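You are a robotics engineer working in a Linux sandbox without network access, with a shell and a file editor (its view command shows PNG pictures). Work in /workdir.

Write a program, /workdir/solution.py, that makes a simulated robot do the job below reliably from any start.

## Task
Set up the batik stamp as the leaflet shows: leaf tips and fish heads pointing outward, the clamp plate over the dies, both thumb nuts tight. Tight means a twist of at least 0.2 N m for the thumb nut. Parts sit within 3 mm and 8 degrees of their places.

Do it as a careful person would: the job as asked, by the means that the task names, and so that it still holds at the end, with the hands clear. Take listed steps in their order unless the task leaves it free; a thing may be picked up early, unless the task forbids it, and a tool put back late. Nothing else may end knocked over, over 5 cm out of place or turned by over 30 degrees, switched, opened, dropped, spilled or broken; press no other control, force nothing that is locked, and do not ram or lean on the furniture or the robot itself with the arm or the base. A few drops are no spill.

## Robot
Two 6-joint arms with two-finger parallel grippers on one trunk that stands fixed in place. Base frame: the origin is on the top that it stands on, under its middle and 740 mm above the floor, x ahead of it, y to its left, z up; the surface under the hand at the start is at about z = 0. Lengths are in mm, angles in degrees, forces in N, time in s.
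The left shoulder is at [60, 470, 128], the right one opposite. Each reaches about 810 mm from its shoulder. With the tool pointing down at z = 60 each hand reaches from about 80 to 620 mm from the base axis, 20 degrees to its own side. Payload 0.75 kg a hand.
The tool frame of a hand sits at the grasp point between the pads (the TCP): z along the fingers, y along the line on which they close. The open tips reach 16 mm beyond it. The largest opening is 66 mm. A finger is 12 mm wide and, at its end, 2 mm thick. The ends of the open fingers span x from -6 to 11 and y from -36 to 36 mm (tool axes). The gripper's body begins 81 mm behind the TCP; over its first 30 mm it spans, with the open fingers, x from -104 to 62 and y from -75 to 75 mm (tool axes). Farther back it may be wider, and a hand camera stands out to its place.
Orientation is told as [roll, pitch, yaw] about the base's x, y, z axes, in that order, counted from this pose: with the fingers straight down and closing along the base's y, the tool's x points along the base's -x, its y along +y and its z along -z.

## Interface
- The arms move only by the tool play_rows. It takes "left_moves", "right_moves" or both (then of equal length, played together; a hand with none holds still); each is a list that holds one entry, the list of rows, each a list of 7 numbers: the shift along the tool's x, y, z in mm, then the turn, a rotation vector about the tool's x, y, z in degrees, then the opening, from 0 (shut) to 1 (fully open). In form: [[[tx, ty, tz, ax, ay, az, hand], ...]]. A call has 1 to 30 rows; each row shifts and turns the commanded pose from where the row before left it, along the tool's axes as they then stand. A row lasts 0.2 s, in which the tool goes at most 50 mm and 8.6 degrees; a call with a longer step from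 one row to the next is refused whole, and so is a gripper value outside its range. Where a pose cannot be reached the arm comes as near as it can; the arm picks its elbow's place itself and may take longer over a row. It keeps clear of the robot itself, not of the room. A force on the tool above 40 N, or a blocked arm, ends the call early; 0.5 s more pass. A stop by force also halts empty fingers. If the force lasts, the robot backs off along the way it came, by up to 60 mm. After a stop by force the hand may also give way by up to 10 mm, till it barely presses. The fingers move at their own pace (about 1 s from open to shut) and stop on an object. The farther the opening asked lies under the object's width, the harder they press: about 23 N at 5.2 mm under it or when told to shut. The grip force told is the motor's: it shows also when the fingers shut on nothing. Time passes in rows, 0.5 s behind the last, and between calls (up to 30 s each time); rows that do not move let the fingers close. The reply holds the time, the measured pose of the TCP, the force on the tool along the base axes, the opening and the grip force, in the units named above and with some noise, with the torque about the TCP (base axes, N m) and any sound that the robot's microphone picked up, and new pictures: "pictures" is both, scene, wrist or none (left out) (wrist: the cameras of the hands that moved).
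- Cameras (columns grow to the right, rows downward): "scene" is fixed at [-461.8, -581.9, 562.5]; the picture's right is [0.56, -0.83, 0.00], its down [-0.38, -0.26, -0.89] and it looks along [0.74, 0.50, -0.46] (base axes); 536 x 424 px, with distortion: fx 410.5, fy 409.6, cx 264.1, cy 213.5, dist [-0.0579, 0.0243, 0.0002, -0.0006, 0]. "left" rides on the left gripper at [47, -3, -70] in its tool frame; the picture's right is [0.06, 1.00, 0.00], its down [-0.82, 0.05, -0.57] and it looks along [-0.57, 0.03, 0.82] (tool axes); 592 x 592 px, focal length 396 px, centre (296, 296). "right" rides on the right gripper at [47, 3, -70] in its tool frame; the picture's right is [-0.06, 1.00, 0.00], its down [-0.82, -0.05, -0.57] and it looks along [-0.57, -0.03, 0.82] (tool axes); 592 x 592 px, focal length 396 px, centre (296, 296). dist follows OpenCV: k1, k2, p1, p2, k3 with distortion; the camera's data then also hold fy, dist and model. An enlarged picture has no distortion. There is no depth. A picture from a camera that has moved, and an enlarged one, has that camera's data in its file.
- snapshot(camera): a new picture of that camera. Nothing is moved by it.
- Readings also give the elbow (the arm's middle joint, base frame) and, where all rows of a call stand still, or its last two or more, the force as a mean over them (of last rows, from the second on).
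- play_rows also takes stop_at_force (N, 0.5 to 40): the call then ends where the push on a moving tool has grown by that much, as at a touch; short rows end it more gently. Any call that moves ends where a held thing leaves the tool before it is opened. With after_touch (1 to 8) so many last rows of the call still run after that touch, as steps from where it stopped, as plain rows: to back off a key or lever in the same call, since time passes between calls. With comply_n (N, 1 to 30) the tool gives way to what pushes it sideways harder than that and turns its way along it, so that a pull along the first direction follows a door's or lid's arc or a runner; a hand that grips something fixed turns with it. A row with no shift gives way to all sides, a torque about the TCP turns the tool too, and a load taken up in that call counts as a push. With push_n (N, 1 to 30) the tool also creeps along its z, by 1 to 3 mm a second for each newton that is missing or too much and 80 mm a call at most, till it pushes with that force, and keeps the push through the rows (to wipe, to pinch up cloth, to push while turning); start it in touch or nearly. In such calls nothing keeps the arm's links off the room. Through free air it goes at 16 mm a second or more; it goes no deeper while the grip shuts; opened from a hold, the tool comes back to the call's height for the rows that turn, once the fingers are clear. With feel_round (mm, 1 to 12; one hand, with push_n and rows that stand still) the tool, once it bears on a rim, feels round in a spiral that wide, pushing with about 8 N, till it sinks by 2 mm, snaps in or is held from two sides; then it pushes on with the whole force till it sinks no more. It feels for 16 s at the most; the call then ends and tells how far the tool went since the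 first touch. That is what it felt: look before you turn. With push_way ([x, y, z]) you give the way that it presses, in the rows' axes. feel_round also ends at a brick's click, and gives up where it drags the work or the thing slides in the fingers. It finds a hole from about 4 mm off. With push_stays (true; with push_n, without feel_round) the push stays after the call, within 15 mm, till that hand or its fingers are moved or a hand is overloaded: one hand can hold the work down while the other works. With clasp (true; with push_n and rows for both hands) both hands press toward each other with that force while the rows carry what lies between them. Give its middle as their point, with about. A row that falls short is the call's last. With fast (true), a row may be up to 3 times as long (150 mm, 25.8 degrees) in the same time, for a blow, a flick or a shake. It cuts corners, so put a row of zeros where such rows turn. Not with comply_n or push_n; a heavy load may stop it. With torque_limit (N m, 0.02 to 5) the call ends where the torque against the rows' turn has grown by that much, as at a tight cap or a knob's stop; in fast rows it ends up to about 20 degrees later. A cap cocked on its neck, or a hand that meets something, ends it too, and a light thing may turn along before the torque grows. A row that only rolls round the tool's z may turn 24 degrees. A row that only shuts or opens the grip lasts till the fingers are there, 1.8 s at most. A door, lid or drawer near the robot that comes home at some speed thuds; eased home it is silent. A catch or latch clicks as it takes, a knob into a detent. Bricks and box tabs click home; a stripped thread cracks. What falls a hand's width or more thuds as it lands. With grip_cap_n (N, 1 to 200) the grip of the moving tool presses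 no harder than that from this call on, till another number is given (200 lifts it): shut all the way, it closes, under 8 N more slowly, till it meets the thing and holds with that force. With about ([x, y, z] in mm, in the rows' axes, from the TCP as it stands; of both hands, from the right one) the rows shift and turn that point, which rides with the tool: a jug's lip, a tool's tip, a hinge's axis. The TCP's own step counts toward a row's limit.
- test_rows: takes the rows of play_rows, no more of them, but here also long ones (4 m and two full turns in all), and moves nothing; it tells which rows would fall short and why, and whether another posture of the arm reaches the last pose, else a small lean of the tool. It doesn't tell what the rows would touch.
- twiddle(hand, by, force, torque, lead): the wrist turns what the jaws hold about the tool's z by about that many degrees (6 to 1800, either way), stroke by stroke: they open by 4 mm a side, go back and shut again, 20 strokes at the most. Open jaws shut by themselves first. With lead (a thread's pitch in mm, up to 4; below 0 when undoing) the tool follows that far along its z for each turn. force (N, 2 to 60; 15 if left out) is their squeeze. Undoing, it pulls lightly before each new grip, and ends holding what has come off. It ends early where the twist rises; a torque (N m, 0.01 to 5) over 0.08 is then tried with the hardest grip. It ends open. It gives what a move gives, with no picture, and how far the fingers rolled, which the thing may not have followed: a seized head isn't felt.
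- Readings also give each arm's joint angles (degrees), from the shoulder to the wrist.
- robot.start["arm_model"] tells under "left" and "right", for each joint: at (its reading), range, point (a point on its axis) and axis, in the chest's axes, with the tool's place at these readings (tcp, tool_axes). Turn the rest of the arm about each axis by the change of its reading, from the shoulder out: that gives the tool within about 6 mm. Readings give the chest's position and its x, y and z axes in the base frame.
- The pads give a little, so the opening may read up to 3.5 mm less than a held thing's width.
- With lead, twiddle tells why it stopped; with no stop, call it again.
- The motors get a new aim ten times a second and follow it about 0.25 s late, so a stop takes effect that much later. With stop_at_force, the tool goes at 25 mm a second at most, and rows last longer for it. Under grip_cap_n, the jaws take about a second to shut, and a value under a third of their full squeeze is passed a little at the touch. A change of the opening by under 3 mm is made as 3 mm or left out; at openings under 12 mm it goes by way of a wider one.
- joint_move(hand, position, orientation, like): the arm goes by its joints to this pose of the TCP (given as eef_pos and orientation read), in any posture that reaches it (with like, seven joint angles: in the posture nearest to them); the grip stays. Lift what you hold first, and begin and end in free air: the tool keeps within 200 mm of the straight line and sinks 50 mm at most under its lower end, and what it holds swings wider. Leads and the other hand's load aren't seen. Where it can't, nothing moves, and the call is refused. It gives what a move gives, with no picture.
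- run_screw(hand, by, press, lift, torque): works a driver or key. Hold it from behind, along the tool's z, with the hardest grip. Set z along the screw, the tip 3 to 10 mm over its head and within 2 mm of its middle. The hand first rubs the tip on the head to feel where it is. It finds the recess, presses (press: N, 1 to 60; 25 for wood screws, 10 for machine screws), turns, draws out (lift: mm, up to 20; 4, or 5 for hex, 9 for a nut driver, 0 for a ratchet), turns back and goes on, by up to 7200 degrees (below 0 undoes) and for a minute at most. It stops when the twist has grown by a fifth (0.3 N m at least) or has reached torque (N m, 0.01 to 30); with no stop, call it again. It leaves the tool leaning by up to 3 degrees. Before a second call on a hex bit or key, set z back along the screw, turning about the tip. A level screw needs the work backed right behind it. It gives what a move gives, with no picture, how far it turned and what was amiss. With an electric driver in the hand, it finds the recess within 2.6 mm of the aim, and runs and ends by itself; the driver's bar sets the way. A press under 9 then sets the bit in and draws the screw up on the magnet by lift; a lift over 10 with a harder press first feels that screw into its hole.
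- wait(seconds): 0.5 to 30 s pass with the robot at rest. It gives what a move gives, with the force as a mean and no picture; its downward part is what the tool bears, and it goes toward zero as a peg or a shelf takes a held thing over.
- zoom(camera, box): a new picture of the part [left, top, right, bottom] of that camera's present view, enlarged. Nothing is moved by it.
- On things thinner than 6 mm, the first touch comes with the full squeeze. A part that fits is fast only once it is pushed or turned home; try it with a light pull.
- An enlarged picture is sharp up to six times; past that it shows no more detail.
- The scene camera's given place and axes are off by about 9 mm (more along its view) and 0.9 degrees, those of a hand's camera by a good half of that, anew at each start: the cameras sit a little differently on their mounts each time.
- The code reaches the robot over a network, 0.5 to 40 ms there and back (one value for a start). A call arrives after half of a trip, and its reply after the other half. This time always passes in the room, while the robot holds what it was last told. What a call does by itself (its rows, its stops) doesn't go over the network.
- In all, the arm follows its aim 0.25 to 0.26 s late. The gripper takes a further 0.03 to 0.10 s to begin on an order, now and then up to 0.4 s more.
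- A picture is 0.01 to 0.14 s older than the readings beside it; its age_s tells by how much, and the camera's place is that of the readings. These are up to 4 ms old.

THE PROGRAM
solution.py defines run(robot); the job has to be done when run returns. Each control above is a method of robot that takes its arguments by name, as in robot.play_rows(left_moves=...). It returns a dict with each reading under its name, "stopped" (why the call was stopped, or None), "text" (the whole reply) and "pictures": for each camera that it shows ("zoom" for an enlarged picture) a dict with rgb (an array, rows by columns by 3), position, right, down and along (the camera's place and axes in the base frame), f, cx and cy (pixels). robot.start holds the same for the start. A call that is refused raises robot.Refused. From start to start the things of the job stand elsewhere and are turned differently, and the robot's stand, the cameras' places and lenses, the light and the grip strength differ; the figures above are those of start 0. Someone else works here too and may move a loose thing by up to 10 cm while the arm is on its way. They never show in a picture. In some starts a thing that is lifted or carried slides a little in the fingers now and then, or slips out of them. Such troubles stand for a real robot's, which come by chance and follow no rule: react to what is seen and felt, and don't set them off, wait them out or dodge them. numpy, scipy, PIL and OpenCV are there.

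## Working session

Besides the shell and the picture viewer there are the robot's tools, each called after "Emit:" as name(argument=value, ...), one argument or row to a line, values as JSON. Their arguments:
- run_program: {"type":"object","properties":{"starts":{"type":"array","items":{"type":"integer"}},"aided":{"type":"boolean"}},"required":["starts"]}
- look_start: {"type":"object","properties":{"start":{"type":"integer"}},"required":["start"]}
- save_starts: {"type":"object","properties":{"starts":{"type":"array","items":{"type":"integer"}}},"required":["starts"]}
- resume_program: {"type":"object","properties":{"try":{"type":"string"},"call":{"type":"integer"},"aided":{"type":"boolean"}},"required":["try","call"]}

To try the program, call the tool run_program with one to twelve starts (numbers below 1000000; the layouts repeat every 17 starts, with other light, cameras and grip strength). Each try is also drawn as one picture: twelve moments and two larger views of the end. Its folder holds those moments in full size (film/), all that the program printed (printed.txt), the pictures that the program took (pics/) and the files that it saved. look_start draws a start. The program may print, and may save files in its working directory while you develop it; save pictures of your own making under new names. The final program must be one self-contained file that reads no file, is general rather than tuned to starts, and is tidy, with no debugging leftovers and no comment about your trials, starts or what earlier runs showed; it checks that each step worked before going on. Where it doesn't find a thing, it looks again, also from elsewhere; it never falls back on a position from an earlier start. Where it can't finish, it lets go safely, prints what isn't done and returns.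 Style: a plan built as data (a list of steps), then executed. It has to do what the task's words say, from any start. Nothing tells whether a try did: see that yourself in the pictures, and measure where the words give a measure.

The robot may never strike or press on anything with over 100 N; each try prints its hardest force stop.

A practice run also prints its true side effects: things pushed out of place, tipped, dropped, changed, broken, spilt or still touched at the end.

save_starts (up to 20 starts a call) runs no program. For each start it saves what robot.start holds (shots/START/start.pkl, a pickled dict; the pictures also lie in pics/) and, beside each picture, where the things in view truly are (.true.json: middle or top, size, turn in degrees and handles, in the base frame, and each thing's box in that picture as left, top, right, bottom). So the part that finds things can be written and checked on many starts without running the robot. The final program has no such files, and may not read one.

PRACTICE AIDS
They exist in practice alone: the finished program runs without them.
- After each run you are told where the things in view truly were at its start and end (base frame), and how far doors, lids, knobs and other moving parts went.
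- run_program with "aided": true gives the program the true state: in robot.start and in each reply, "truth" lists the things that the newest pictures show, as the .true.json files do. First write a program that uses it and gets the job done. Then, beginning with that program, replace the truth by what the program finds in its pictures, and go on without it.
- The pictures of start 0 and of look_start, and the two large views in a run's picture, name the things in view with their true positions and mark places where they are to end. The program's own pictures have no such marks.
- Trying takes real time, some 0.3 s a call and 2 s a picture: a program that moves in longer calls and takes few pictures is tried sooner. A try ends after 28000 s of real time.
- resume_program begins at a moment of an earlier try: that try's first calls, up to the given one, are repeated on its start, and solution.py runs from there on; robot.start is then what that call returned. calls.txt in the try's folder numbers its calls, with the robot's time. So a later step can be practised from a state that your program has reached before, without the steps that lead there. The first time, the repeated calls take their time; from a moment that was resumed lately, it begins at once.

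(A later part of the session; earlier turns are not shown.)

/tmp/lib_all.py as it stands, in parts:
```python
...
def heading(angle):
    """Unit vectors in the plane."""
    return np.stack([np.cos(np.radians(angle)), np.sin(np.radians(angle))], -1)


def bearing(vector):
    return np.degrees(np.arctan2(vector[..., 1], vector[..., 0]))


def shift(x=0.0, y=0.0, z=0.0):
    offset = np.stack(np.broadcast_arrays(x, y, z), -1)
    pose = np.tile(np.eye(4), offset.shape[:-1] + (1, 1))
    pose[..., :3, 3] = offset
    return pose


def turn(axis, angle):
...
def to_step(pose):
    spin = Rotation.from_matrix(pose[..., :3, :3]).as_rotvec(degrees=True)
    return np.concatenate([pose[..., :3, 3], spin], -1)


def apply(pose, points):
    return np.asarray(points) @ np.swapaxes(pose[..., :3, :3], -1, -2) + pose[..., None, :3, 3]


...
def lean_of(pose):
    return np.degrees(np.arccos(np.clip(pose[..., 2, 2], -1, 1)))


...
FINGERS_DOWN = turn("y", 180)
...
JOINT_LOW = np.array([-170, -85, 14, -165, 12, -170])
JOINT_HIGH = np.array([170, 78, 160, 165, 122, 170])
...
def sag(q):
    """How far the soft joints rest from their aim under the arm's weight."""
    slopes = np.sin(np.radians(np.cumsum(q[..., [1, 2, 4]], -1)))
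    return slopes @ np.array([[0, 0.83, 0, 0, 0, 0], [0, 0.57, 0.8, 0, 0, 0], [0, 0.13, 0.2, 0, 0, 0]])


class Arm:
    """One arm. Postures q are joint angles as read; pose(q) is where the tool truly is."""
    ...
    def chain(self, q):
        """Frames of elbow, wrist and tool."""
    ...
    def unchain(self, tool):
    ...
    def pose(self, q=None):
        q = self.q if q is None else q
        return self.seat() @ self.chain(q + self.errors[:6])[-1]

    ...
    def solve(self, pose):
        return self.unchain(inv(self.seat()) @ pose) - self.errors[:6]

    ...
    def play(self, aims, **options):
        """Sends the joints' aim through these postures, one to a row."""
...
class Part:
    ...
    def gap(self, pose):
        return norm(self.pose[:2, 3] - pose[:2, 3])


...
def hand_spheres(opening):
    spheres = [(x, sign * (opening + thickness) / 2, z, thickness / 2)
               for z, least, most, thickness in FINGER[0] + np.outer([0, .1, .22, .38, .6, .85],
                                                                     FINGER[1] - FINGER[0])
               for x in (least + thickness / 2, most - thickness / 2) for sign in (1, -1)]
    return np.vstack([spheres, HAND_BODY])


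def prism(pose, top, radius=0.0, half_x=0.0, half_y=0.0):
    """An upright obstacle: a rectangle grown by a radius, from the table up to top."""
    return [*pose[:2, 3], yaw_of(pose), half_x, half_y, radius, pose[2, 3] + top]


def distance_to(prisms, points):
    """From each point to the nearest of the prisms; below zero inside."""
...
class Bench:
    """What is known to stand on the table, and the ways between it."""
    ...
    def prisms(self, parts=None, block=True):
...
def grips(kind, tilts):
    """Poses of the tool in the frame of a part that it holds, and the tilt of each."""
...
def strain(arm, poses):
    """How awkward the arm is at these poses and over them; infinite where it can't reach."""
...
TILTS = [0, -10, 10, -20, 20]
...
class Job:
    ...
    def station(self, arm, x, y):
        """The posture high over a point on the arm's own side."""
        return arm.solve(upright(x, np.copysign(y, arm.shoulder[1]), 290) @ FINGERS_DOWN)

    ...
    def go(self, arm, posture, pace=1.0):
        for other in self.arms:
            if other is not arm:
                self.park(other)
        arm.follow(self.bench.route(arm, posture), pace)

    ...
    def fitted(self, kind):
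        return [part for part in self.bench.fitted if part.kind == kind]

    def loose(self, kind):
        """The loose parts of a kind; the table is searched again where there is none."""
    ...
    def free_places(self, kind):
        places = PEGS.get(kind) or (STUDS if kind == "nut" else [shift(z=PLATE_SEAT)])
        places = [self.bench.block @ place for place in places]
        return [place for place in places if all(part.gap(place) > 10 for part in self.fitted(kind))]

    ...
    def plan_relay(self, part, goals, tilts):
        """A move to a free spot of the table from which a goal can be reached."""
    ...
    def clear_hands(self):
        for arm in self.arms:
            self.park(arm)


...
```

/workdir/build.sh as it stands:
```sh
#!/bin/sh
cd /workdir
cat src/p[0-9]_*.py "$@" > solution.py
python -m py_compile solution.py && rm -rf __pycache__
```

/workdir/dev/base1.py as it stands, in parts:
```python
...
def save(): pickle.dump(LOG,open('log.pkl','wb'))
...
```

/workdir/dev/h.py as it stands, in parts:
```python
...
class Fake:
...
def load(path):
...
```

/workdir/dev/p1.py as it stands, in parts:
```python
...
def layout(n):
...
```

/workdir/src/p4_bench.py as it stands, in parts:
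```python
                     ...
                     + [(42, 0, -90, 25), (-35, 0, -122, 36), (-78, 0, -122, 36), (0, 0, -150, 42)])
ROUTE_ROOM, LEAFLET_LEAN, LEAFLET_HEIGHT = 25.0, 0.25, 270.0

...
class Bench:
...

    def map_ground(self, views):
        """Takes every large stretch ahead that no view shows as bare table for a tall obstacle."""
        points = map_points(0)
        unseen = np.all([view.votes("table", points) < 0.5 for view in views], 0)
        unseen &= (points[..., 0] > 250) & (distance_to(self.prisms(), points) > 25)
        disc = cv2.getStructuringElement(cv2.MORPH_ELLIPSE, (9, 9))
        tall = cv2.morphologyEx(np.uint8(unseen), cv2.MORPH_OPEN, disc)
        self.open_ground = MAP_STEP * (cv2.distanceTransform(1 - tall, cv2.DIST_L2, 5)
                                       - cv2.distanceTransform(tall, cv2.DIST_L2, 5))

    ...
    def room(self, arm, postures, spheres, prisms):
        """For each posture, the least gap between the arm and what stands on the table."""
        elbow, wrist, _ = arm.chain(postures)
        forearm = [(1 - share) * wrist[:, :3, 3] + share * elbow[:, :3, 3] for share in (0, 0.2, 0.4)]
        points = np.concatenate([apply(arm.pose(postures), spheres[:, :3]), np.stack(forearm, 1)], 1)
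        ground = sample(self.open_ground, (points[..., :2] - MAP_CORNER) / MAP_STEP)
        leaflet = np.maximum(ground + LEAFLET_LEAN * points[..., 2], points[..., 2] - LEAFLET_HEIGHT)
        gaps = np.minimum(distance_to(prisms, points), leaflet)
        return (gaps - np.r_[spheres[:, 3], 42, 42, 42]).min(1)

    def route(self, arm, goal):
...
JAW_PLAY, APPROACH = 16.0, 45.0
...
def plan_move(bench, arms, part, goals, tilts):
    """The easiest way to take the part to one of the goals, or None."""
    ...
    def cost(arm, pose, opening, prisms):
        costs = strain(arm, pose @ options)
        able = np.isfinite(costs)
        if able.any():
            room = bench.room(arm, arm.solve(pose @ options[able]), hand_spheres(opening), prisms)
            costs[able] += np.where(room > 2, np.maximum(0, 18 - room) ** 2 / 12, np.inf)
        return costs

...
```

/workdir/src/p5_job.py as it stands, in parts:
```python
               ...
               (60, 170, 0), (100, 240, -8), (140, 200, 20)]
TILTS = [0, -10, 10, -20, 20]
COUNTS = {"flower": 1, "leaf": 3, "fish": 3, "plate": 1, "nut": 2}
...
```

```bash
cd /workdir/dev; cat > sw.py <<'E'
from h import *
import re
start,out=pickle.load(open('/workdir/runs/019_start22/sweeps.pkl','rb'))
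arms=[Arm(Fake(start),s) for s in('left','right')];A=arms[0];bench=Bench(arms)
data=[];tab={}
for tag,side,poses,text in out:
    m=re.search(r'\(row (\d+): ([^;]*); short by ([\d.]+)',text)
    if not m: tab.setdefault(tag[:3],[]).append('   -    ');data.append((tag,poses[-1],0));continue
    k=int(m[1])-1;why=m[2]
    P=poses[k].copy()
    if k>1:
        d=poses[k-1][:3,3]-P[:3,3];P[:3,3]+=d/norm(d)*float(m[3])
    r=norm(P[:2,3]-(A.shoulder[:2] if tag[0]=='own' else 0))
    room=bench.room(A,A.solve(P)[None],hand_spheres(50),bench.fixtures)[0]
    body='body' in why
    if body and k>1: data.append((tag,P,1))
    tab.setdefault(tag[:3],[]).append('%3.0f%s%3.0f '%(r,'/' if body else '?',room) if k>1 else '  k%d    '%k)
if __name__=='__main__':
    for k,v in tab.items(): print('%-20s'%str(k),''.join(v))
    print({re.search(r'\(row (\d+): ([^;]*)',o[3])[2] for o in out if '(row' in o[3]})
E
python sw.py
```

```text
('own', -30, 20)     164/ 16 185/ 42 180/ 34 184/ 37 161/ 24 138/  9 165/ 28 185/ 38 180/ 34 184/ 41 160/ 12 
('own', -30, 70)     148/  7 167/ 44 167/ 37 167/ 42 146/ 35 127/  8 149/ 37 168/ 43 167/ 37 166/ 44 143/  4 
('own', -30, 130)       -       -       -       -       -       -       -       -       -       -       -    
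('own', -75, 20)     159/ 11 169/ 27 168/ 22 169/ 23 162/ 25 136/  8 159/ 22 170/ 24 169/ 23 169/ 27   k0    
('own', -75, 70)     144/  4 155/ 36 155/ 25 154/ 35 145/ 34 122/  3 144/ 33 156/ 36 155/ 25 153/ 34   k0    
('own', -75, 130)       -       -       -       -       -       -       -       -       -       -      k0    
('own', 10, 20)        k0    179/ 36 178/ 32 181/ 34 168/ 30 141/ 11 160/ 23 179/ 32 178/ 32 182/ 39 167/ 19 
('own', 10, 70)        k0    160/ 40 166/ 36 167/ 42 152/ 38 129/ 10 143/ 32 161/ 39 166/ 36 166/ 44 151/ 10 
('own', 10, 130)       k0       -       -       -       -       -       -       -       -       -       -    
('mast', 90, 20)      92/  5 110/  4 109/ -2 101/  9 107/-15 133/ -4  93/-28 110/  4 109/ -2   k0      k0    
('mast', 90, 100)     74/ -8  81/-10  92/ -9  91/  1  64/-10 129/ -6 115/ -5  79/-12  91/ -9   k0      k0    
('mast', 60, 20)      89/-13  86/ -4 110/  9 108/ -5 108/  9  79/-23 128/ -9  95/-14 110/  9 107/ -6   k0    
('mast', 60, 100)       -       -     73/-12  80/-18  79/ -3    -    108/-12 105/ -6  71/-13  82/-17   k0    
('mast', 30, 20)      84/ -7  90/-12  83/ -9 108/ 11 109/ -4 112/  8  84/-15 125/-11  97/-14 109/ 12   k0    
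('mast', 30, 100)       -       -       -     71/-10  74/-19  70/-11    -     98/-14  88/-12  67/-13   k0    
('mast', 0, 20)      112/  8  86/ -5  89/-13  83/-10 107/ 11 110/ -2 113/  9  88/-11 124/-11  87/-19   k0    
('mast', 0, 100)      72/-10    -       -       -     71/ -9  74/-19  67/-13    -     96/-16    -      k0    
('mast', -20, 20)      k0      k0      k0      k0      k0      k0      k0      k0      k0      k0      k0    
('mast', -20, 100)     k0      k0      k0      k0      k0      k0      k0      k0      k0      k0      k0    
{'joint 6 at its end (1 is at the shoulder)', 'the arm is stretched', "the arm would meet the robot's body"}
```

```bash
cd /workdir/dev; cat > sw2.py <<'E'
from sw import *
D=[d for d in data if d[0][0]=='own'];P=np.array([d[1] for d in D]);hit=np.array([d[2] for d in D])
def room(v,P,sph):
    pts=apply(P,sph[:,:3]);pr=[prism(shift(A.shoulder[0]+v[0],A.shoulder[1]+v[1]),v[2],v[3],abs(v[4]),abs(v[5]))]
    x,y,yaw,hx,hy,rad,top=pr[0]
    dx,dy,ab=pts[...,0]-x,pts[...,1]-y,pts[...,2]-top
    bs=np.hypot(np.maximum(abs(dx)-hx,0),np.maximum(abs(dy)-hy,0))-rad
    return (np.hypot(np.maximum(bs,0),np.maximum(ab,0))+np.minimum(np.maximum(bs,ab),0)-sph[:,3]).min(1)
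def sp(v):
    s=hand_spheres(50).copy()
    return np.vstack([s[:-8],[(x,y,-95,24) for y in(-v[7],0,v[7]) for x in (v[8],v[9])],s[-4:]])
for name,free in(('prism',[0,1,2,3,4,5,6]),('round',[0,2,3,6]),('all',list(range(10))),('allround',[0,2,3,6,7,8,9])):
    v0=np.array([0,0,120,60,0,0,20,54,0,0.]);v0[4:6]=10*(4 in free);v0[8:10]=np.array([5,-5])*(8 in free)
    def f(u):
        v=v0.copy();v[free]=u;r=room(v,P,sp(v))-v[6];return np.where(hit,r,np.minimum(r,0))
    o=least_squares(f,v0[free],diff_step=1e-3,x_scale=10);v=v0.copy();v[free]=o.x
    print(name,v.round(0),'rms %.1f'%np.sqrt((o.fun[hit==1]**2).mean()),o.fun.min().round(1),o.fun.max().round(1))
E
python sw2.py
python - <<'E'
import glob,json,numpy as np
rs=[]
for d in sorted(glob.glob('/workdir/shots/*')):
    T=[]
    for f in glob.glob(d+'/**/*.true.json',recursive=True):
        j=json.load(open(f)); T+= j if isinstance(j,list) else j.get('things',j.get('truth',[]))
    P={(t['name'],tuple(t['centre'])) for t in T if 'die' in t['name'] and 'star' not in t['name'] or 'nut' in t['name']}
    if P: rs.append((d.split('/')[-1],sorted(int(np.hypot(c[0]-60,abs(c[1])-470)) for n,c in P)[:2],sorted(int(np.hypot(c[0],c[1])) for n,c in P)[:1]))
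print(rs)
E
```

```text
prism [-668.  464.  -10. -263.  677.  470.  370.   54.    0.    0.] rms 13.3 -25.8 22.2
round [   6.    0.   30. -173.    0.    0.  277.   54.    0.    0.] rms 13.7 -26.2 21.5
all [-294.    8.  101.  -71.  321.   25.  120.   75.   38.  -28.] rms 4.4 -8.3 9.2
allround [  9.   0. 104. -39.   0.   0. 109.  75.  38. -24.] rms 5.3 -10.7 9.3
[('0', [145, 252], [250]), ('1', [200, 279], [195]), ('10', [134, 171], [247]), ('11', [121, 204], [132]), ('12', [143, 181], [146]), ('13', [165, 186], [238]), ('14', [277, 277], [189]), ('15', [161, 194], [330]), ('16', [160, 221], [117]), ('2', [146, 278], [143]), ('3', [151, 346], [127]), ('4', [184, 232], [217]), ('5', [162, 234], [98]), ('6', [175, 217], [233]), ('7', [191, 310], [132]), ('8', [178, 312], [231]), ('9', [242, 266], [217])]
```

```bash
cd /workdir; cat > src/t_exp.py <<'E'


import pickle, re
def note(*a): pass
def run(robot):
    job = Job(robot); job.clear_hands()
    out = []; rng = np.random.default_rng(1)
    for arm in job.arms:
        sign = np.sign(arm.shoulder[1])
        job.go(arm, np.r_[job.station(arm, 300, 330)[:5], 0])
        here = arm.chain(arm.aim)[-1]
        def sweep(tag, poses):
            q = arm.unchain(poses)
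            ok = ((q > JOINT_LOW - 4) & (q < JOINT_HIGH + 4)).all(1)
            if not ok[:8].all(): return
            poses = poses[:np.argmin(ok) if not ok.all() else None][:26]
            poses = np.concatenate([[here], arm.chain(np.linspace(arm.aim, q[0], 5)[1:-1] - [0, 8, 0, 0, 0, 0])[-1], poses])
            rows = [[*map(float, s), 0.76] for s in to_step(inv(poses[:-1]) @ poses[1:])]
            try: text = robot.test_rows(**{arm.side + '_moves': [rows]})['text']
            except robot.Refused as e: text = 'refused ' + str(e)
            out.append((tag, arm.side, poses[1:], text))
        for _ in range(420):
            b, z, roll, tilt = rng.uniform(-120, 40) * sign, rng.choice([15, 20, 25, 40, 60, 80, 100]), rng.uniform(-165, 165), rng.uniform(-35, 35)
            r = np.linspace(250, 90, 26)
            sweep(('own', b, z, roll, tilt), shift(*arm.shoulder[:2]) @ turn('z', b) @ shift(r, 0, z) @ FINGERS_DOWN @ turn('z', roll) @ turn('y', tilt))
        for _ in range(300):
            b, z, roll, tilt = rng.uniform(-20, 110) * sign, rng.choice([15, 20, 25, 50, 90, 120, 200]), rng.uniform(-165, 165), rng.uniform(-30, 30)
            p = np.linspace(200, 50, 26)[:, None] * heading(b)
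            sweep(('mast', b, z, roll, tilt), shift(p[:, 0], p[:, 1], z) @ turn('z', bearing(p - arm.shoulder[:2])) @ FINGERS_DOWN @ turn('z', roll) @ turn('y', tilt))
    pickle.dump((robot.start, out), open('sweeps.pkl', 'wb'))
E
./build.sh src/t_exp.py
```

```text
(no output)
```

Emit:
run_program(
  starts=[22],
  aided=true,
)

```text
start 22: the program ran to its end; ended at 45 s after 1435 calls; force stops 0; side effects: none; picture: runs/020_start22/film.png
truly, at the start (base frame, mm): flower die middle [344.0, 89.0, 14.0], turned -100.0 degrees; leaf die middle [206.0, 399.0, 14.0], turned -86.0 degrees; fish die middle [328.0, 313.0, 14.0], turned 83.0 degrees; leaf die middle [55.0, 158.0, 14.0], turned -98.0 degrees; fish die middle [104.0, 240.0, 14.0], turned -79.0 degrees; leaf die middle [440.0, 335.0, 14.0], turned -99.0 degrees; fish die middle [346.0, 168.0, 14.0], turned 103.0 degrees; clamp plate middle [284.0, -276.0, 15.0], turned -89.0 degrees; thumb nut middle [36.0, -92.0, 7.0], turned 93.0 degrees; thumb nut middle [320.0, -22.0, 7.0], turned 89.0 degrees; star die middle [200.0, 336.0, 14.0], turned -80.0 degrees; plate rest middle [284.0, -276.0, 6.0], turned -89.0 degrees; star die middle [202.0, 194.0, 14.0], turned -50.0 degrees
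truly, at the end (base frame, mm): flower die middle [344.0, 89.0, 14.0], turned -100.0 degrees; leaf die middle [206.0, 399.0, 14.0], turned -86.0 degrees; fish die middle [328.0, 313.0, 14.0], turned 83.0 degrees; leaf die middle [55.0, 158.0, 14.0], turned -98.0 degrees; fish die middle [104.0, 240.0, 14.0], turned -79.0 degrees; leaf die middle [440.0, 335.0, 14.0], turned -99.0 degrees; fish die middle [346.0, 168.0, 14.0], turned 103.0 degrees; clamp plate middle [284.0, -276.0, 15.0], turned -89.0 degrees; thumb nut middle [36.0, -92.0, 7.0], turned 93.0 degrees; thumb nut middle [320.0, -22.0, 7.0], turned 89.0 degrees; plate rest middle [284.0, -276.0, 6.0], turned -89.0 degrees; star die middle [200.0, 336.0, 14.0], turned -80.0 degrees; star die middle [202.0, 194.0, 14.0], turned -50.0 degrees; stamp block middle [175.0, 0.0, 45.0], turned -90.0 degrees; leaflet middle [511.0, 14.0, 133.0], turned -93.0 degrees
```

```bash
cd /workdir/dev; cat > sw3.py <<'E'
from h import *
import re,collections
D={'own':[],'mast':[]};why=collections.Counter()
for run,k0 in(('019',1),('020',3)):
    start,out=pickle.load(open('/workdir/runs/%s_start22/sweeps.pkl'%run,'rb'))
    arms={s:Arm(Fake(start),s) for s in('left','right')}
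    for tag,side,poses,text in out:
        m=re.search(r'\(row (\d+): ([^;]*); short by ([\d.]+)',text)
        if text.startswith('refused'): why['refused']+=1;continue
        if not m: P,hit=poses[-1],0
        else:
            k=int(m[1])-1;why[m[2],k>k0]+=1
            if k<=k0: continue
            P=poses[k].copy();d=poses[k-1][:3,3]-P[:3,3];P[:3,3]+=d/norm(d)*min(float(m[3]),norm(d));hit=int('body' in m[2])
        M=np.diag([1,-1,1,1.])
        if side=='right': P=M@P@M
        D[tag[0]].append((P,hit,tag))
A=arms['left']
if __name__=='__main__':
    print(why)
    from scipy.optimize import minimize
    P=np.array([d[0] for d in D['own']]);hit=np.array([d[1] for d in D['own']]);print(len(P),hit.sum(),A.shoulder)
    def sd_box(pts,c,h): 
        q=abs(pts-c)-h;return norm(np.maximum(q,0),axis=-1)+np.minimum(q.max(-1),0)
    def sd_cyl(pts,c,r,top):
        b=np.hypot(pts[...,0]-c[0],pts[...,1]-c[1])-r;a=pts[...,2]-top
        return np.hypot(np.maximum(b,0),np.maximum(a,0))+np.minimum(np.maximum(a,b),0)
    def hand(v):
        S=v.reshape(-1,4);return np.vstack([S,S*[1,-1,1,1]])
    h0=np.array([(30,70,-95,25),(-20,70,-95,25),(45,0,-90,30),(-80,10,-122,36),(0,25,10,8),(5,40,-50,15)],float).ravel()
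    for name,b0 in(('cyl',[5,0,70,150]),('box',[0,0,60,60,150,10]),('cyl2',[5,0,60,160,0,0,85,80])):
        n=len(b0)
        def room(u):
            S=hand(u[n:]);pts=apply(P,S[:,:3])-[*A.shoulder[:2],0]
            if name=='cyl': d=sd_cyl(pts,u[:2],u[2],u[3])
            elif name=='cyl2': d=np.minimum(sd_cyl(pts,u[:2],u[2],u[3]),sd_cyl(pts,u[4:6],u[6],u[7]))
            else: d=sd_box(pts,[u[0],u[1],0],u[2:5]-u[5])-u[5]
            return (d-S[:,3]).min(1)
        u0=np.r_[b0,h0]
        def f(u):
            r=room(u);return np.r_[np.where(hit,r,np.minimum(r,0)),0.1*(u-u0)]
        o=least_squares(f,u0,x_scale=10,loss='soft_l1',f_scale=4)
        r=o.fun[:len(P)]
        print(name,o.x[:n].round(0),o.x[n:].round(0).reshape(-1,4).tolist(),'rms %.1f'%np.sqrt((r[hit==1]**2).mean()),np.percentile(r[hit==1],[0,2,10,50,90,98,100]).round(1))
E
python sw3.py
```

```text
Counter({("the arm would meet the robot's body", True): 1476, ('the arm is stretched', False): 20, ('joint 6 at its end (1 is at the shoulder)', False): 18, ("the arm would meet the robot's body", False): 5})
927 895 [ 59.9 470.  128.1]
cyl [  1.   3. 129. 112.] [[16.0, 53.0, -54.0, -2.0], [-14.0, 52.0, -52.0, -0.0], [34.0, -0.0, -100.0, 7.0], [-72.0, -0.0, -128.0, 18.0], [16.0, 46.0, 26.0, -30.0], [1.0, 33.0, -14.0, 1.0]] rms 5.0 [-14.6  -9.6  -6.1   0.1   6.   13.3  20. ]
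box [ -1.   2.  92.  88. 122.  70.] [[16.0, 52.0, -66.0, 40.0], [-13.0, 52.0, -55.0, 39.0], [-9.0, 0.0, -134.0, 93.0], [-138.0, 60.0, -107.0, -21.0], [-2.0, 21.0, 53.0, 3.0], [2.0, 38.0, -11.0, 39.0]] rms 4.9 [-20.9  -9.2  -6.1   0.3   6.3  10.3  15.9]
cyl2 [ -9.  12.  89. 150.   1.   3. 129. 106.] [[13.0, 70.0, -78.0, -10.0], [-11.0, 90.0, -96.0, 4.0], [40.0, 0.0, -90.0, 3.0], [-52.0, 0.0, -128.0, 30.0], [0.0, 33.0, -8.0, 1.0], [12.0, 47.0, -46.0, 1.0]] rms 4.8 [-20.6  -9.9  -6.2   0.3   5.8  10.7  17.5]
```

```bash
cd /workdir/dev; cat > sw4.py <<'E'
from sw3 import *
Po,ho=np.array([d[0] for d in D['own']]),np.array([d[1] for d in D['own']])
Pm,hm=np.array([d[0] for d in D['mast']]),np.array([d[1] for d in D['mast']])
def hand(v):
    S=v.reshape(-1,4);return np.vstack([S,S*[1,-1,1,1]])
def caps(pts,c):
    z=np.clip(pts[...,2],c[2],max(c[2],c[3]));return np.sqrt((pts[...,0]-c[0])**2+(pts[...,1]-c[1])**2+(pts[...,2]-z)**2)-c[4]
rng=np.random.default_rng(0)
best=None
for trial in range(6):
    h0=np.array([(15,53,-54,40),(-15,53,-54,40),(34,0,-100,45),(-72,0,-128,45),(0,25,0,15),(0,40,-95,40)],float).ravel()
    b0=np.array([60,470,30,70,85, 0,0,0,40,60, -10,0,60,130,45, -45,0,190,300,35.])
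    u0=np.r_[b0,h0];n=len(b0)
    def room(u):
        S=hand(u[n:]);B=u[:n].reshape(-1,5)
        a=(caps(apply(Po,S[:,:3]),B[0])-S[:,3]).min(1);pm=apply(Pm,S[:,:3])
        b=np.min([(caps(pm,c)-S[:,3]).min(1) for c in B[1:]],0)
        return a,b
    def f(u):
        a,b=room(u);return np.r_[np.where(ho,a,np.minimum(a,0)),np.where(hm,b,np.minimum(b,0)),0.05*(u-u0)]
    o=least_squares(f,u0+rng.normal(0,8*(trial>0),len(u0)),x_scale=10,loss='soft_l1',f_scale=4,max_nfev=80)
    if best is None or o.cost<best.cost: best=o
o=best;a,b=room(o.x)
print(o.x[:n].round(0).reshape(-1,5).tolist(),o.x[n:].round(0).reshape(-1,4).tolist())
for r in(a[ho==1],b[hm==1]): print('rms %.1f'%np.sqrt((r**2).mean()),np.percentile(r,[0,2,10,50,90,98,100]).round(1))
bench=Bench(list(arms.values()))
r=np.array([(distance_to(bench.fixtures,apply(P,hand_spheres(50)[:,:3]))-hand_spheres(50)[:,3]).min() for P in Pm[hm==1]]);print('mast, present model',np.percentile(r,[0,2,10,50,90,98,100]).round(1))
E
python sw4.py
```

```text
[[60.0, 474.0, 40.0, 40.0, 113.0], [2.0, -1.0, 9.0, 39.0, 44.0], [-5.0, 0.0, 62.0, 135.0, 14.0], [-47.0, -1.0, 193.0, 320.0, 11.0]] [[15.0, 51.0, -37.0, 16.0], [-13.0, 50.0, -37.0, 18.0], [59.0, 5.0, -118.0, 16.0], [-94.0, -7.0, -138.0, 31.0], [2.0, 33.0, 4.0, 17.0], [-1.0, 45.0, -86.0, 41.0]]
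rms 5.1 [-22.9 -11.5  -6.8   0.3   6.    9.   13.9]
rms 4.2 [-20.9  -8.7  -3.7  -0.    4.6  11.3  17.7]
mast, present model [-54.3 -26.3 -17.2  -5.2  10.2  16.6  20.7]
```

```bash
cd /workdir; python - <<'E'
p='src/p4_bench.py';s=open(p).read()
s=s.replace('''ROUTE_ROOM, LEAFLET_LEAN''','''# The robot refuses aims that bring these spheres round its hand near its own body.
GUARDS = np.array([(x, sign * y, z, radius) for sign in (1, -1) for x, y, z, radius in (
    (15, 51, -37, 29), (-13, 51, -37, 29), (59, 5, -118, 28), (-94, 7, -138, 43), (2, 33, 4, 29),
    (0, 45, -86, 53))])
ROUTE_ROOM, LEAFLET_LEAN''')
s=s.replace('''
    def map_ground(self, views):''','''        self.body = np.array([(*arm.shoulder[:2], 40, 113) for arm in arms] + [(0, 0, 10, 44), (0, 0, 40, 44)]
                             + [(-5, 0, z, 15) for z in range(60, 140, 15)]
                             + [(-47, 0, z, 12) for z in range(190, 330, 20)])

    def map_ground(self, views):''')
s=s.replace('''        return (gaps - np.r_[spheres[:, 3], 42, 42, 42]).min(1)
''','''        guards = apply(arm.chain(postures - sag(postures))[-1], GUARDS[:, :3])
        to_body = norm(guards[:, :, None] - self.body[:, :3], axis=-1) - self.body[:, 3] - GUARDS[:, 3:]
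        return np.minimum((gaps - np.r_[spheres[:, 3], 42, 42, 42]).min(1), to_body.min((1, 2)))
''')
open(p,'w').write(s)
p='src/p5_job.py';s=open(p).read()
s=s.replace("TILTS = [0, -10, 10, -20, 20]","TILTS = [0, -10, 10, -20, 20, -30, 30]")
open(p,'w').write(s)
E
cat dev/p1.py
```

```text
from h import *
import json,glob
K={'flower die':'flower','leaf die':'leaf','fish die':'fish','star die':'star','thumb nut':'nut','clamp plate':'plate','stamp block':'block','leaflet':'leaflet'}
def layout(n):
    T=[]
    for f in glob.glob('/workdir/shots/%d/**/*.true.json'%n,recursive=True):
        d=json.load(open(f));d=d if isinstance(d,list) else d.get('things',d)
        for t in d:
            if t['name'] in K and not any(o['name']==t['name'] and o['centre']==t['centre'] for o in T): T.append(t)
    for f in glob.glob('/workdir/runs/*_start%d/log.pkl'%(n+17)):
        for t in truths(pickle.load(open(f,'rb'))):
            if t['name'] in K and not any(o['name']==t['name'] and o['centre']==t['centre'] for o in T): T.append(t)
    rb=Fake(pickle.load(open('/workdir/shots/%d/start.pkl'%n,'rb')));arms=[Arm(rb,s) for s in('left','right')]
    b=Bench(arms)
    for t in T:
        k=K[t['name']]
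        if k=='block': b.block=tpose(t)
        elif k=='leaflet':
            P=map_points(0);loc=apply(inv(upright(*t['centre'][:2],0,t['yaw'])),P)
            tall=np.uint8((abs(loc[...,0])<210)&(loc[...,1]>-97))
            b.open_ground=MAP_STEP*(cv2.distanceTransform(1-tall,cv2.DIST_L2,5)-cv2.distanceTransform(tall,cv2.DIST_L2,5))
        else: b.loose.append(Part(k,tpose(t)))
    return arms,b
if __name__=='__main__':
  for n in range(17):
    arms,b=layout(n);t=time.time();out=[]
    if b.block is None: continue
    for kind in ['flower','leaf','fish','plate','nut']:
        goals=[b.block@g for g in (PEGS[kind] if kind in PEGS else STUDS if kind=='nut' else [shift(z=70)])]
        for p in sorted([p for p in b.loose if p.kind==kind],key=lambda p:-p.pose[1,3]):
            m=plan_move(b,arms,p,goals,[0] if kind=='nut' else [0,-10,10,-20,20])
            b.loose.remove(p)
            if m is None: out.append('%s(%d,%d):NONE'%(kind,*p.pose[:2,3]));g=goals.pop(0)
            else:
                out.append('%s%s%d/%d'%(kind[:2],m.arm.side[0].upper(),m.cost,round(180-lean_of(m.grip))))
                g=m.goal;goals=[x for x in goals if norm(x[:2,3]-g[:2,3])>5]
            b.fitted.append(Part(kind,g))
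    print(n,b.block[:2,3],' '.join(out),round(time.time()-t,1))
```

```bash
cd /workdir; python - <<'E'
p='src/p4_bench.py';s=open(p).read()
s=s.replace('''            room = bench.room(arm, arm.solve(pose @ options[able]), hand_spheres(opening), prisms)
''','''            room = np.min([bench.room(arm, arm.solve(shift(z=height) @ pose @ options[able]),
                                      hand_spheres(opening), prisms) for height in (0, APPROACH)], 0)
''')
open(p,'w').write(s)
E
cd dev; cat > p2.py <<'E'
from p1 import *
for n in range(17):
    arms,b=layout(n);t=time.time();out=[]
    if b.block is None: continue
    J=Job.__new__(Job);J.arms=arms;J.bench=b
    for kind in ['flower','leaf','fish','plate','nut']:
        for p in sorted([p for p in b.loose if p.kind==kind],key=lambda p:-abs(p.pose[1,3]-b.block[1,3])):
            goals=J.free_places(kind);tl=[0] if kind=='nut' else TILTS
            m=plan_move(b,arms,p,goals,tl);pre=''
            if m is None:
                try: r=J.plan_relay(p,goals,tl)
                except Trouble: out.append('%s(%d,%d):NONE'%(kind,*p.pose[:2,3]));b.loose.remove(p);b.fitted.append(Part(kind,goals[0]));continue
                pre='[(%d,%d)%s%d/%d>(%d,%d)]'%(*p.pose[:2,3],r.arm.side[0].upper(),r.cost,round(180-lean_of(r.grip)),*r.goal[:2,3]);p.pose=r.goal
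                m=plan_move(b,arms,p,goals,tl)
            b.loose.remove(p)
            out.append(pre+'%s%s%d/%d'%(kind[:2],m.arm.side[0].upper(),m.cost,round(180-lean_of(m.grip))))
            b.fitted.append(Part(kind,m.goal))
    print(n,b.block[:2,3],' '.join(out),round(time.time()-t,1))
E
python p2.py
```

```text
0 [ 275. -100.] flL5/20 leL2/10 leL10/30 leR0/0 fiL7/20 fiL14/20 fiR16/30 plR0/0 [(84,-327)R8/20>(220,-280)]nuR0/0 nuR0/0 3.7
1 [225. -50.] flR0/0 leL0/0 leL2/10 leL4/10 fiL7/10 fiL6/10 fiR8/0 plR0/0 nuR0/0 0.6
2 [275.   0.] flL6/10 leL0/0 leL0/0 leL1/0 fiL6/10 fiR6/10 fiL10/0 plR0/0 nuR0/0 0.5
3 [ 175. -100.] flR1/0 leL0/0 leR15/10 leR0/0 fiL18/10 fiL12/10 fiR14/20 plR0/0 nuR1/0 nuR0/0 0.7Traceback (most recent call last):
  File "/workdir/dev/p2.py", line 11, in <module>
    try: r=J.plan_relay(p,goals,tl)
           ~~~~~~~~~~~~^^^^^^^^^^^^
  File "/tmp/lib_all.py", line 1050, in plan_relay
    way = sum(norm(spots[:, :2, 3] - end[:2, 3], axis=1) ** 2 for end in (part.pose, goals[0]))
                                                                                     ~~~~~^^^
IndexError: list index out of range
```

```bash
cd /workdir/dev; sed -i "s/o\['centre'\]==t\['centre'\]/norm(np.subtract(o['centre'],t['centre']))<20/; s#runs/\*_start%d/log#runs/013_start%d/log#" p1.py; python p2.py
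```

```text
0 [ 275. -100.] flL5/20 leL2/10 leL10/30 leR0/0 fiL7/20 fiL14/20 fiR16/30 plR0/0 [(84,-327)R8/20>(220,-280)]nuR0/0 nuR0/0 4.2
1 [225. -50.] flR0/0 leL0/0 leL2/10 leL4/10 fiL7/10 fiL6/10 fiR8/0 plR0/0 nuR0/0 0.7
2 [275.   0.] flL6/10 leL0/0 leL0/0 leL1/0 fiL6/10 fiR6/10 fiL10/0 plR0/0 nuR0/0 0.6
3 [ 175. -100.] flR1/0 leL0/0 leR15/10 leR0/0 fiL18/10 fiL12/10 fiR14/20 plR0/0 nuR1/0 nuR0/0 0.7
4 [ 275. -100.] flR5/20 leL5/20 leL10/30 leR0/0 fiL8/20 fiL13/30 fiR11/10 plR0/0 nuR0/0 nuR0/0 0.6
5 [175.   0.] flL0/0 leL5/10 leL0/0 leL0/0 fiL6/10 fiL6/10 fiL8/0 plR0/0 nuL13/0 nuR0/0 0.7
6 [275.   0.] flL0/0 leL0/0 leL0/0 leL1/0 fiL6/10 fiL6/10 fiL11/10 plR0/0 nuR3/0 [(405,-113)R0/0>(140,0)]nuL0/0 4.1
7 [ 225. -100.] flL5/20 leL0/0 leR2/10 leR0/0 fiL14/0 fiR9/0 fiR6/10 plR0/0 nuR0/0 nuR0/0 0.7
8 [ 175. -100.] flL3/10 leL0/0 leL7/30 leR2/10 fiL7/10 fiR6/10 fiR7/20 plR0/0 nuR1/0 nuR0/0 0.7
9 [ 275. -100.] flR0/0 leL2/10 leL10/30 leR8/30 fiL8/20 fiL13/30 plR0/0 nuR0/0 nuR0/0 0.6
10 [ 275. -100.] flL5/20 leL7/30 leL10/30 leR0/0 fiL7/20 fiR6/10 plR0/0 nut(171,-394):NONE nuR0/0 63.0
11 [225. -50.] flR0/0 leL0/0 leL2/10 leL4/10 fiL6/0 fiL6/10 fiR9/0 plR0/0 nut(59,-349):NONE nuR1/0 34.3
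12 [ 275. -100.] flL5/20 leL3/10 leR0/0 leR0/0 fiL7/20 fiL16/10 fiR11/10 plR0/0 [(130,-345)R11/20>(220,-280)]nuR0/0 nuR0/0 2.5
13 [175.   0.] flL0/0 leL0/0 leL0/0 leL0/0 fiL7/10 fiL9/0 fiR6/0 plR0/0 nuR11/0 [(16,-238)R0/0>(320,0)]nuL0/0 4.2
14 [275. -50.] flL2/10 leL0/0 leL5/20 leR8/10 fiL6/10 fiL9/0 fiR6/0 plR0/0 nuR0/0 nuR7/0 0.7
15 [225. -50.] flL3/10 leL1/0 leL2/10 leR0/0 fiL6/0 fiL6/10 fiR6/10 plR0/0 nuR0/0 nuR1/0 0.6
16 [ 275. -100.] flL6/20 leL2/10 leL13/30 leR0/0 fiL8/20 fiL13/30 fiR6/10 plR0/0 nuR0/0 nuR0/0 0.6
```

```bash
cd /workdir/dev; cat > p3.py <<'E'
from p1 import *
for n,xy in((10,(171,-394)),(11,(59,-349))):
    arms,b=layout(n);p=[p for p in b.loose if norm(p.pose[:2,3]-xy)<9][0];A=arms[1]
    print(n,[(q.kind,q.pose[:2,3]) for q in b.loose if q is not p and q.gap(p.pose)<200])
    for tl in(20,-20,30,-30,40,-40,50,-50):
        G,_=grips('nut',[tl]);P=p.pose@G;q=A.solve(P);st=strain(A,P)
        rm=np.min([b.room(A,A.solve(shift(z=h)@P),hand_spheres(41),b.prisms([])) for h in(0,45)],0)
        ok=np.isfinite(st);k=np.argmax(np.where(ok,rm,-999));k2=np.argmax(rm)
        print(tl,ok.sum(),rm[k].round(),st[k].round(),q[k].round(),'| best room',rm[k2].round(),q[k2].round())
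E
python p3.py
```

```text
10 [('plate', array([ 370., -404.])), ('nut', array([ 233., -278.]))]
20 10 -3.0 1.0 [ 38.   2. 137.  -3.  61.  -5.] | best room -3.0 [ 38.   2. 137.  -3.  61.  -5.]
-20 7 -32.0 10.0 [  18.   -1.  140.   12.   59. -156.] | best room 1.0 [ 38.   2. 137.  -3.  61. 175.]
30 9 -2.0 0.0 [ 39.  10. 132.  -3.  68.  -4.] | best room -2.0 [ 39.  10. 132.  -3.  68.  -4.]
-30 5 -42.0 8.0 [ 65.   4. 140. -21.  62. 154.] | best room 1.0 [ 39.  10. 132.  -3.  68. 176.]
40 8 -1.0 0.0 [ 40.  19. 127.  -4.  74.  -3.] | best room -1.0 [ 40.  19. 127.  -4.  74.  -3.]
-40 3 -45.0 12.0 [  -5.   10.  139.   27.   66. -159.] | best room 1.0 [ 40.  19. 127.  -4.  74. 177.]
50 9 -1.0 0.0 [ 40.  27. 122.  -4.  81.  -3.] | best room -1.0 [ 40.  27. 122.  -4.  81.  -3.]
-50 0 -99.0 inf [111.   7. 156. -45.  61. 164.] | best room 1.0 [ 40.  27. 122.  -4.  81. 177.]
11 [('nut', array([ 133., -215.]))]
20 8 -18.0 2.0 [ 85.  -1. 140.   4.  61.   7.] | best room -18.0 [ 85.  -1. 140.   4.  61.   7.]
-20 6 -40.0 13.0 [  74.   -3.  142.   11.   59. -159.] | best room -15.0 [  85.   -1.  140.    4.   61. -173.]
30 8 -18.0 0.0 [ 84.   8. 135.   4.  67.   5.] | best room -18.0 [ 84.   8. 135.   4.  67.   5.]
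-30 4 -58.0 9.0 [  56.    1.  143.   21.   62. -154.] | best room -14.0 [  84.    8.  135.    4.   67. -175.]
40 8 -17.0 0.0 [ 83.  17. 130.   5.  73.   4.] | best room -17.0 [ 83.  17. 130.   5.  73.   4.]
-40 2 -74.0 14.0 [  34.    3.  149.   33.   62. -156.] | best room -14.0 [  83.   17.  130.    5.   73. -176.]
50 8 -16.0 0.0 [ 82.  25. 125.   5.  80.   3.] | best room -16.0 [ 82.  25. 125.   5.  80.   3.]
-50 0 -113.0 inf [   4.    6.  158.   41.   62. -166.] | best room -14.0 [  82.   25.  125.    5.   80. -177.]
```

```bash
cd /workdir/dev; cat > sw5.py <<'E'
from sw3 import *
b=Bench(list(arms.values()))
rows=[]
for P,hit,tag in D['own']:
    if P[2,3]>45: continue
    d=P[:2,3]-A.shoulder[:2];r=norm(d);u=d/r
    out=np.degrees(np.arcsin(-P[:2,2]@u));side=np.degrees(np.arcsin(abs(P[:2,1]@u)))
    if r<145:
        g=apply(P,GUARDS[:,:3]);m=(norm(g[:,None]-b.body[:,:3],axis=-1)-b.body[:,3]-GUARDS[:,3:]).min(1)
        rows.append((r,bearing(d),P[2,3],out,side,hit,m.min(),np.argmin(m)%6))
print('r bearing z out-tilt side hit model which');print(np.array(sorted(rows)).round().astype(int)[:45].tolist())
import json,glob
E
python sw5.py; ls /workdir/shots/11/pics; python - <<'E'
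import sys;sys.path.insert(0,'/workdir/dev')
from h import *
a=np.array(Image.open('/workdir/shots/11/pics/000_scene.png').convert('RGB'))
Image.fromarray(cv2.resize(a,None,fx=2,fy=2,interpolation=cv2.INTER_CUBIC)).save('/tmp/m.png')
E
```

```text
r bearing z out-tilt side hit model which
[[116, -73, 25, 35, 6, 1, -28, 4], [120, -39, 15, 33, 2, 1, -20, 4], [121, -33, 20, 22, 3, 1, -20, 4], [122, -54, 40, 33, 11, 1, -26, 4], [122, -47, 40, 25, 7, 1, -23, 4], [122, -59, 25, 23, 24, 1, -27, 4], [122, -18, 25, 30, 16, 1, -27, 4], [122, 24, 20, 25, 17, 1, -22, 4], [122, -46, 15, 26, 24, 1, -29, 4], [122, -50, 40, 25, 19, 1, -26, 4], [125, -104, 25, 10, 8, 1, -19, 0], [126, -59, 40, 20, 25, 1, -29, 4], [126, -114, 15, 28, 27, 1, -24, 4], [127, -11, 40, 18, 15, 1, -19, 4], [128, -55, 20, 26, 9, 1, -16, 4], [128, 10, 15, 23, 12, 1, -17, 4], [128, -70, 20, 30, 25, 1, -26, 4], [128, -61, 20, 33, 14, 1, -19, 4], [128, 4, 20, 29, 21, 1, -19, 4], [128, 24, 40, 6, 1, 1, -12, 4], [128, 35, 15, 30, 18, 0, -16, 4], [131, -95, 20, 27, 25, 1, -19, 4], [131, -1, 40, 25, 12, 1, -17, 4], [131, -50, 20, 15, 31, 1, -27, 1], [132, -91, 40, 16, 17, 1, -14, 4], [133, -99, 40, 29, 15, 1, -17, 4], [133, -53, 40, 21, 9, 1, -13, 4], [133, -5, 15, 26, 22, 1, -18, 4], [134, -107, 40, 16, 21, 1, -19, 4], [134, -75, 25, 18, 20, 1, -14, 1], [134, -18, 15, 23, 30, 1, -19, 1], [134, 15, 40, 22, 8, 1, -11, 4], [135, -102, 40, 27, 36, 1, -24, 4], [135, -96, 15, 9, 24, 1, -26, 0], [135, -45, 40, 6, 8, 1, -10, 4], [135, -106, 40, 21, 28, 1, -19, 4], [135, -87, 25, 7, 10, 1, -14, 0], [135, -54, 40, 12, 31, 1, -24, 0], [135, -25, 15, 31, 25, 1, -18, 4], [135, 27, 20, 14, 17, 1, -14, 1], [135, -87, 40, 13, 21, 1, -14, 4], [136, -75, 20, 0, 0, 1, -16, 2], [138, -35, 40, 17, 28, 1, -16, 4], [138, -32, 40, -5, 0, 1,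 -10, 2], [138, 10, 20, 0, 0, 1, -15, 2]]
000_left.json
000_left.png
000_left.true.json
000_right.json
000_right.png
000_right.true.json
000_scene.json
000_scene.png
000_scene.true.json
```

View /tmp/m.png

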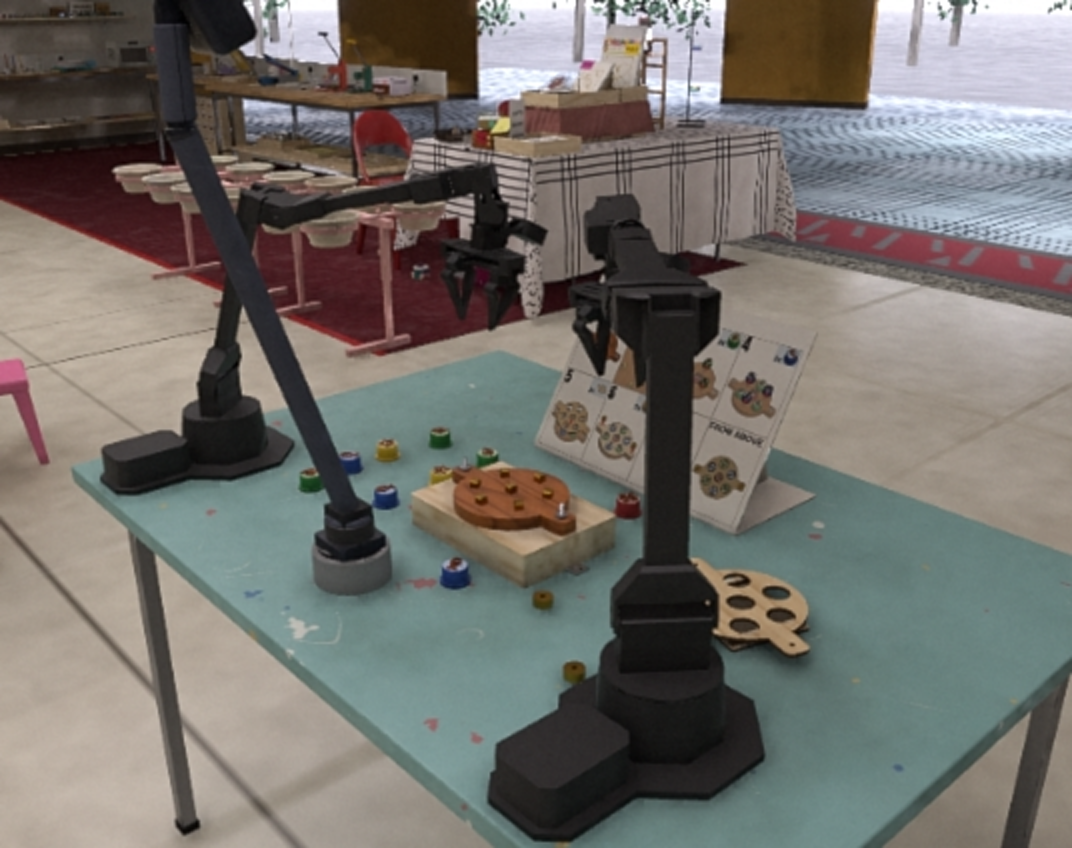

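```bash
cd /workdir; cat > src/t_exp.py <<'E'


import pickle, re
def note(*a): pass
def run(robot):
    job = Job(robot); job.clear_hands()
    out = []
    arm = job.arms[1]
    job.go(arm, np.r_[job.station(arm, 200, 250)[:5], 0])
    here = arm.chain(arm.aim)[-1]
    def sweep(tag, poses, jaws):
        q = arm.unchain(poses)
        poses = np.concatenate([[here], arm.chain(np.linspace(arm.aim, q[0], 5)[1:-1] - [0, 8, 0, 0, 0, 0])[-1], poses])
        rows = [[*map(float, s), jaws] for s in to_step(inv(poses[:-1]) @ poses[1:])]
        text = robot.test_rows(**{arm.side + '_moves': [rows]})['text']
        out.append((tag, arm.side, poses[1:], text))
        m = re.search(r'\(row (\d+): ([^;]*); short by ([\d.]+)', text)
        return '%4.0f%s' % (norm(poses[int(m[1]), :2, 3] - arm.shoulder[:2]) + float(m[3]), ' ' if 'body' in m[2] else '?') if m else '  -  '
    for b, jaws, roll in ((90, .62, 0), (34, .62, 0), (90, .62, 12), (90, .5, 0), (90, 1, 0)):
        arm.jaws = jaws * 66; arm.play([arm.aim])
        for z in (18, 27, 40, 65):
            r = np.linspace(150, 100, 26)
            print(b, jaws, roll, z, ''.join(sweep(('own', b, z, roll, tilt), shift(*arm.shoulder[:2]) @ turn('z', b) @ shift(r, 0, z) @ FINGERS_DOWN @ turn('z', roll) @ turn('y', tilt), jaws) for tilt in (0, 10, 20, 30, 40, 50)))
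    pickle.dump((robot.start, out), open('sweeps.pkl', 'wb'))
E
./build.sh src/t_exp.py
```

```text
(no output)
```

Emit:
run_program(
  starts=[28],
  aided=true,
)

```text
start 28: the program ran to its end; ended at 13 s after 128 calls; force stops 0; side effects: none; picture: runs/021_start28/film.png
truly, at the start (base frame, mm): flower die middle [393.0, -110.0, 14.0], turned 111.0 degrees; leaf die middle [345.0, 271.0, 14.0], turned 51.0 degrees; fish die middle [90.0, -97.0, 14.0], turned -57.0 degrees; leaf die middle [99.0, 269.0, 14.0], turned 58.0 degrees; fish die middle [152.0, 147.0, 14.0], turned 79.0 degrees; leaf die middle [347.0, 150.0, 14.0], turned -13.0 degrees; fish die middle [179.0, 285.0, 14.0], turned 45.0 degrees; clamp plate middle [297.0, -387.0, 15.0], turned -107.0 degrees; thumb nut middle [133.0, -215.0, 7.0], turned -131.0 degrees; thumb nut middle [59.0, -349.0, 7.0], turned 31.0 degrees; stamp block middle [225.0, -50.0, 45.0], turned -90.0 degrees; star die middle [252.0, 144.0, 14.0], turned -50.0 degrees; leaflet middle [548.0, -50.0, 133.0], turned -91.0 degrees; star die middle [250.0, 286.0, 14.0], turned -80.0 degrees; plate rest middle [297.0, -387.0, 6.0], turned -107.0 degrees
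truly, at the end (base frame, mm): flower die middle [393.0, -110.0, 14.0], turned 111.0 degrees; leaf die middle [345.0, 271.0, 14.0], turned 51.0 degrees; fish die middle [90.0, -97.0, 14.0], turned -57.0 degrees; leaf die middle [99.0, 269.0, 14.0], turned 58.0 degrees; fish die middle [152.0, 147.0, 14.0], turned 79.0 degrees; leaf die middle [347.0, 150.0, 14.0], turned -13.0 degrees; fish die middle [179.0, 285.0, 14.0], turned 45.0 degrees; clamp plate middle [297.0, -387.0, 15.0], turned -107.0 degrees; thumb nut middle [133.0, -215.0, 7.0], turned -131.0 degrees; thumb nut middle [59.0, -349.0, 7.0], turned 31.0 degrees; stamp block middle [225.0, -50.0, 45.0], turned -90.0 degrees; star die middle [250.0, 286.0, 14.0], turned -80.0 degrees; plate rest middle [297.0, -387.0, 6.0], turned -107.0 degrees; star die middle [252.0, 144.0, 14.0], turned -50.0 degrees; leaflet middle [548.0, -50.0, 133.0], turned -91.0 degrees
90 0.62 0 18  153  130  121  118  116  114 
90 0.62 0 27  140  129  122  120  120  122 
90 0.62 0 40  138  128  124  126  129  130 
90 0.62 0 65  127  124  126  127  129  130 
34 0.62 0 18  142  133  124  122  119  118 
34 0.62 0 27  142  132  126  125  124  126 
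34 0.62 0 40  137  129  129  131  134  135 
34 0.62 0 65  130  129  131  132  134  134 
90 0.62 12 18  153  126  116  113  111  110 
90 0.62 12 27  136  126  116  116  116  118 
90 0.62 12 40  133  120  119  122  126  127 
90 0.62 12 65  122  118  121  125  126  127 
90 0.5 0 18  153  130  121  118  116  114 
90 0.5 0 27  140  130  123  121  120  122 
90 0.5 0 40  139  128  125  127  129  130 
90 0.5 0 65  127  125  126  127  129  130 
90 1 0 18  153  127  118  115  113  112 
90 1 0 27  136  127  120  119  119  120 
90 1 0 40  134  123  123  123  128  128 
90 1 0 65  125  122  125  126  128  128
```

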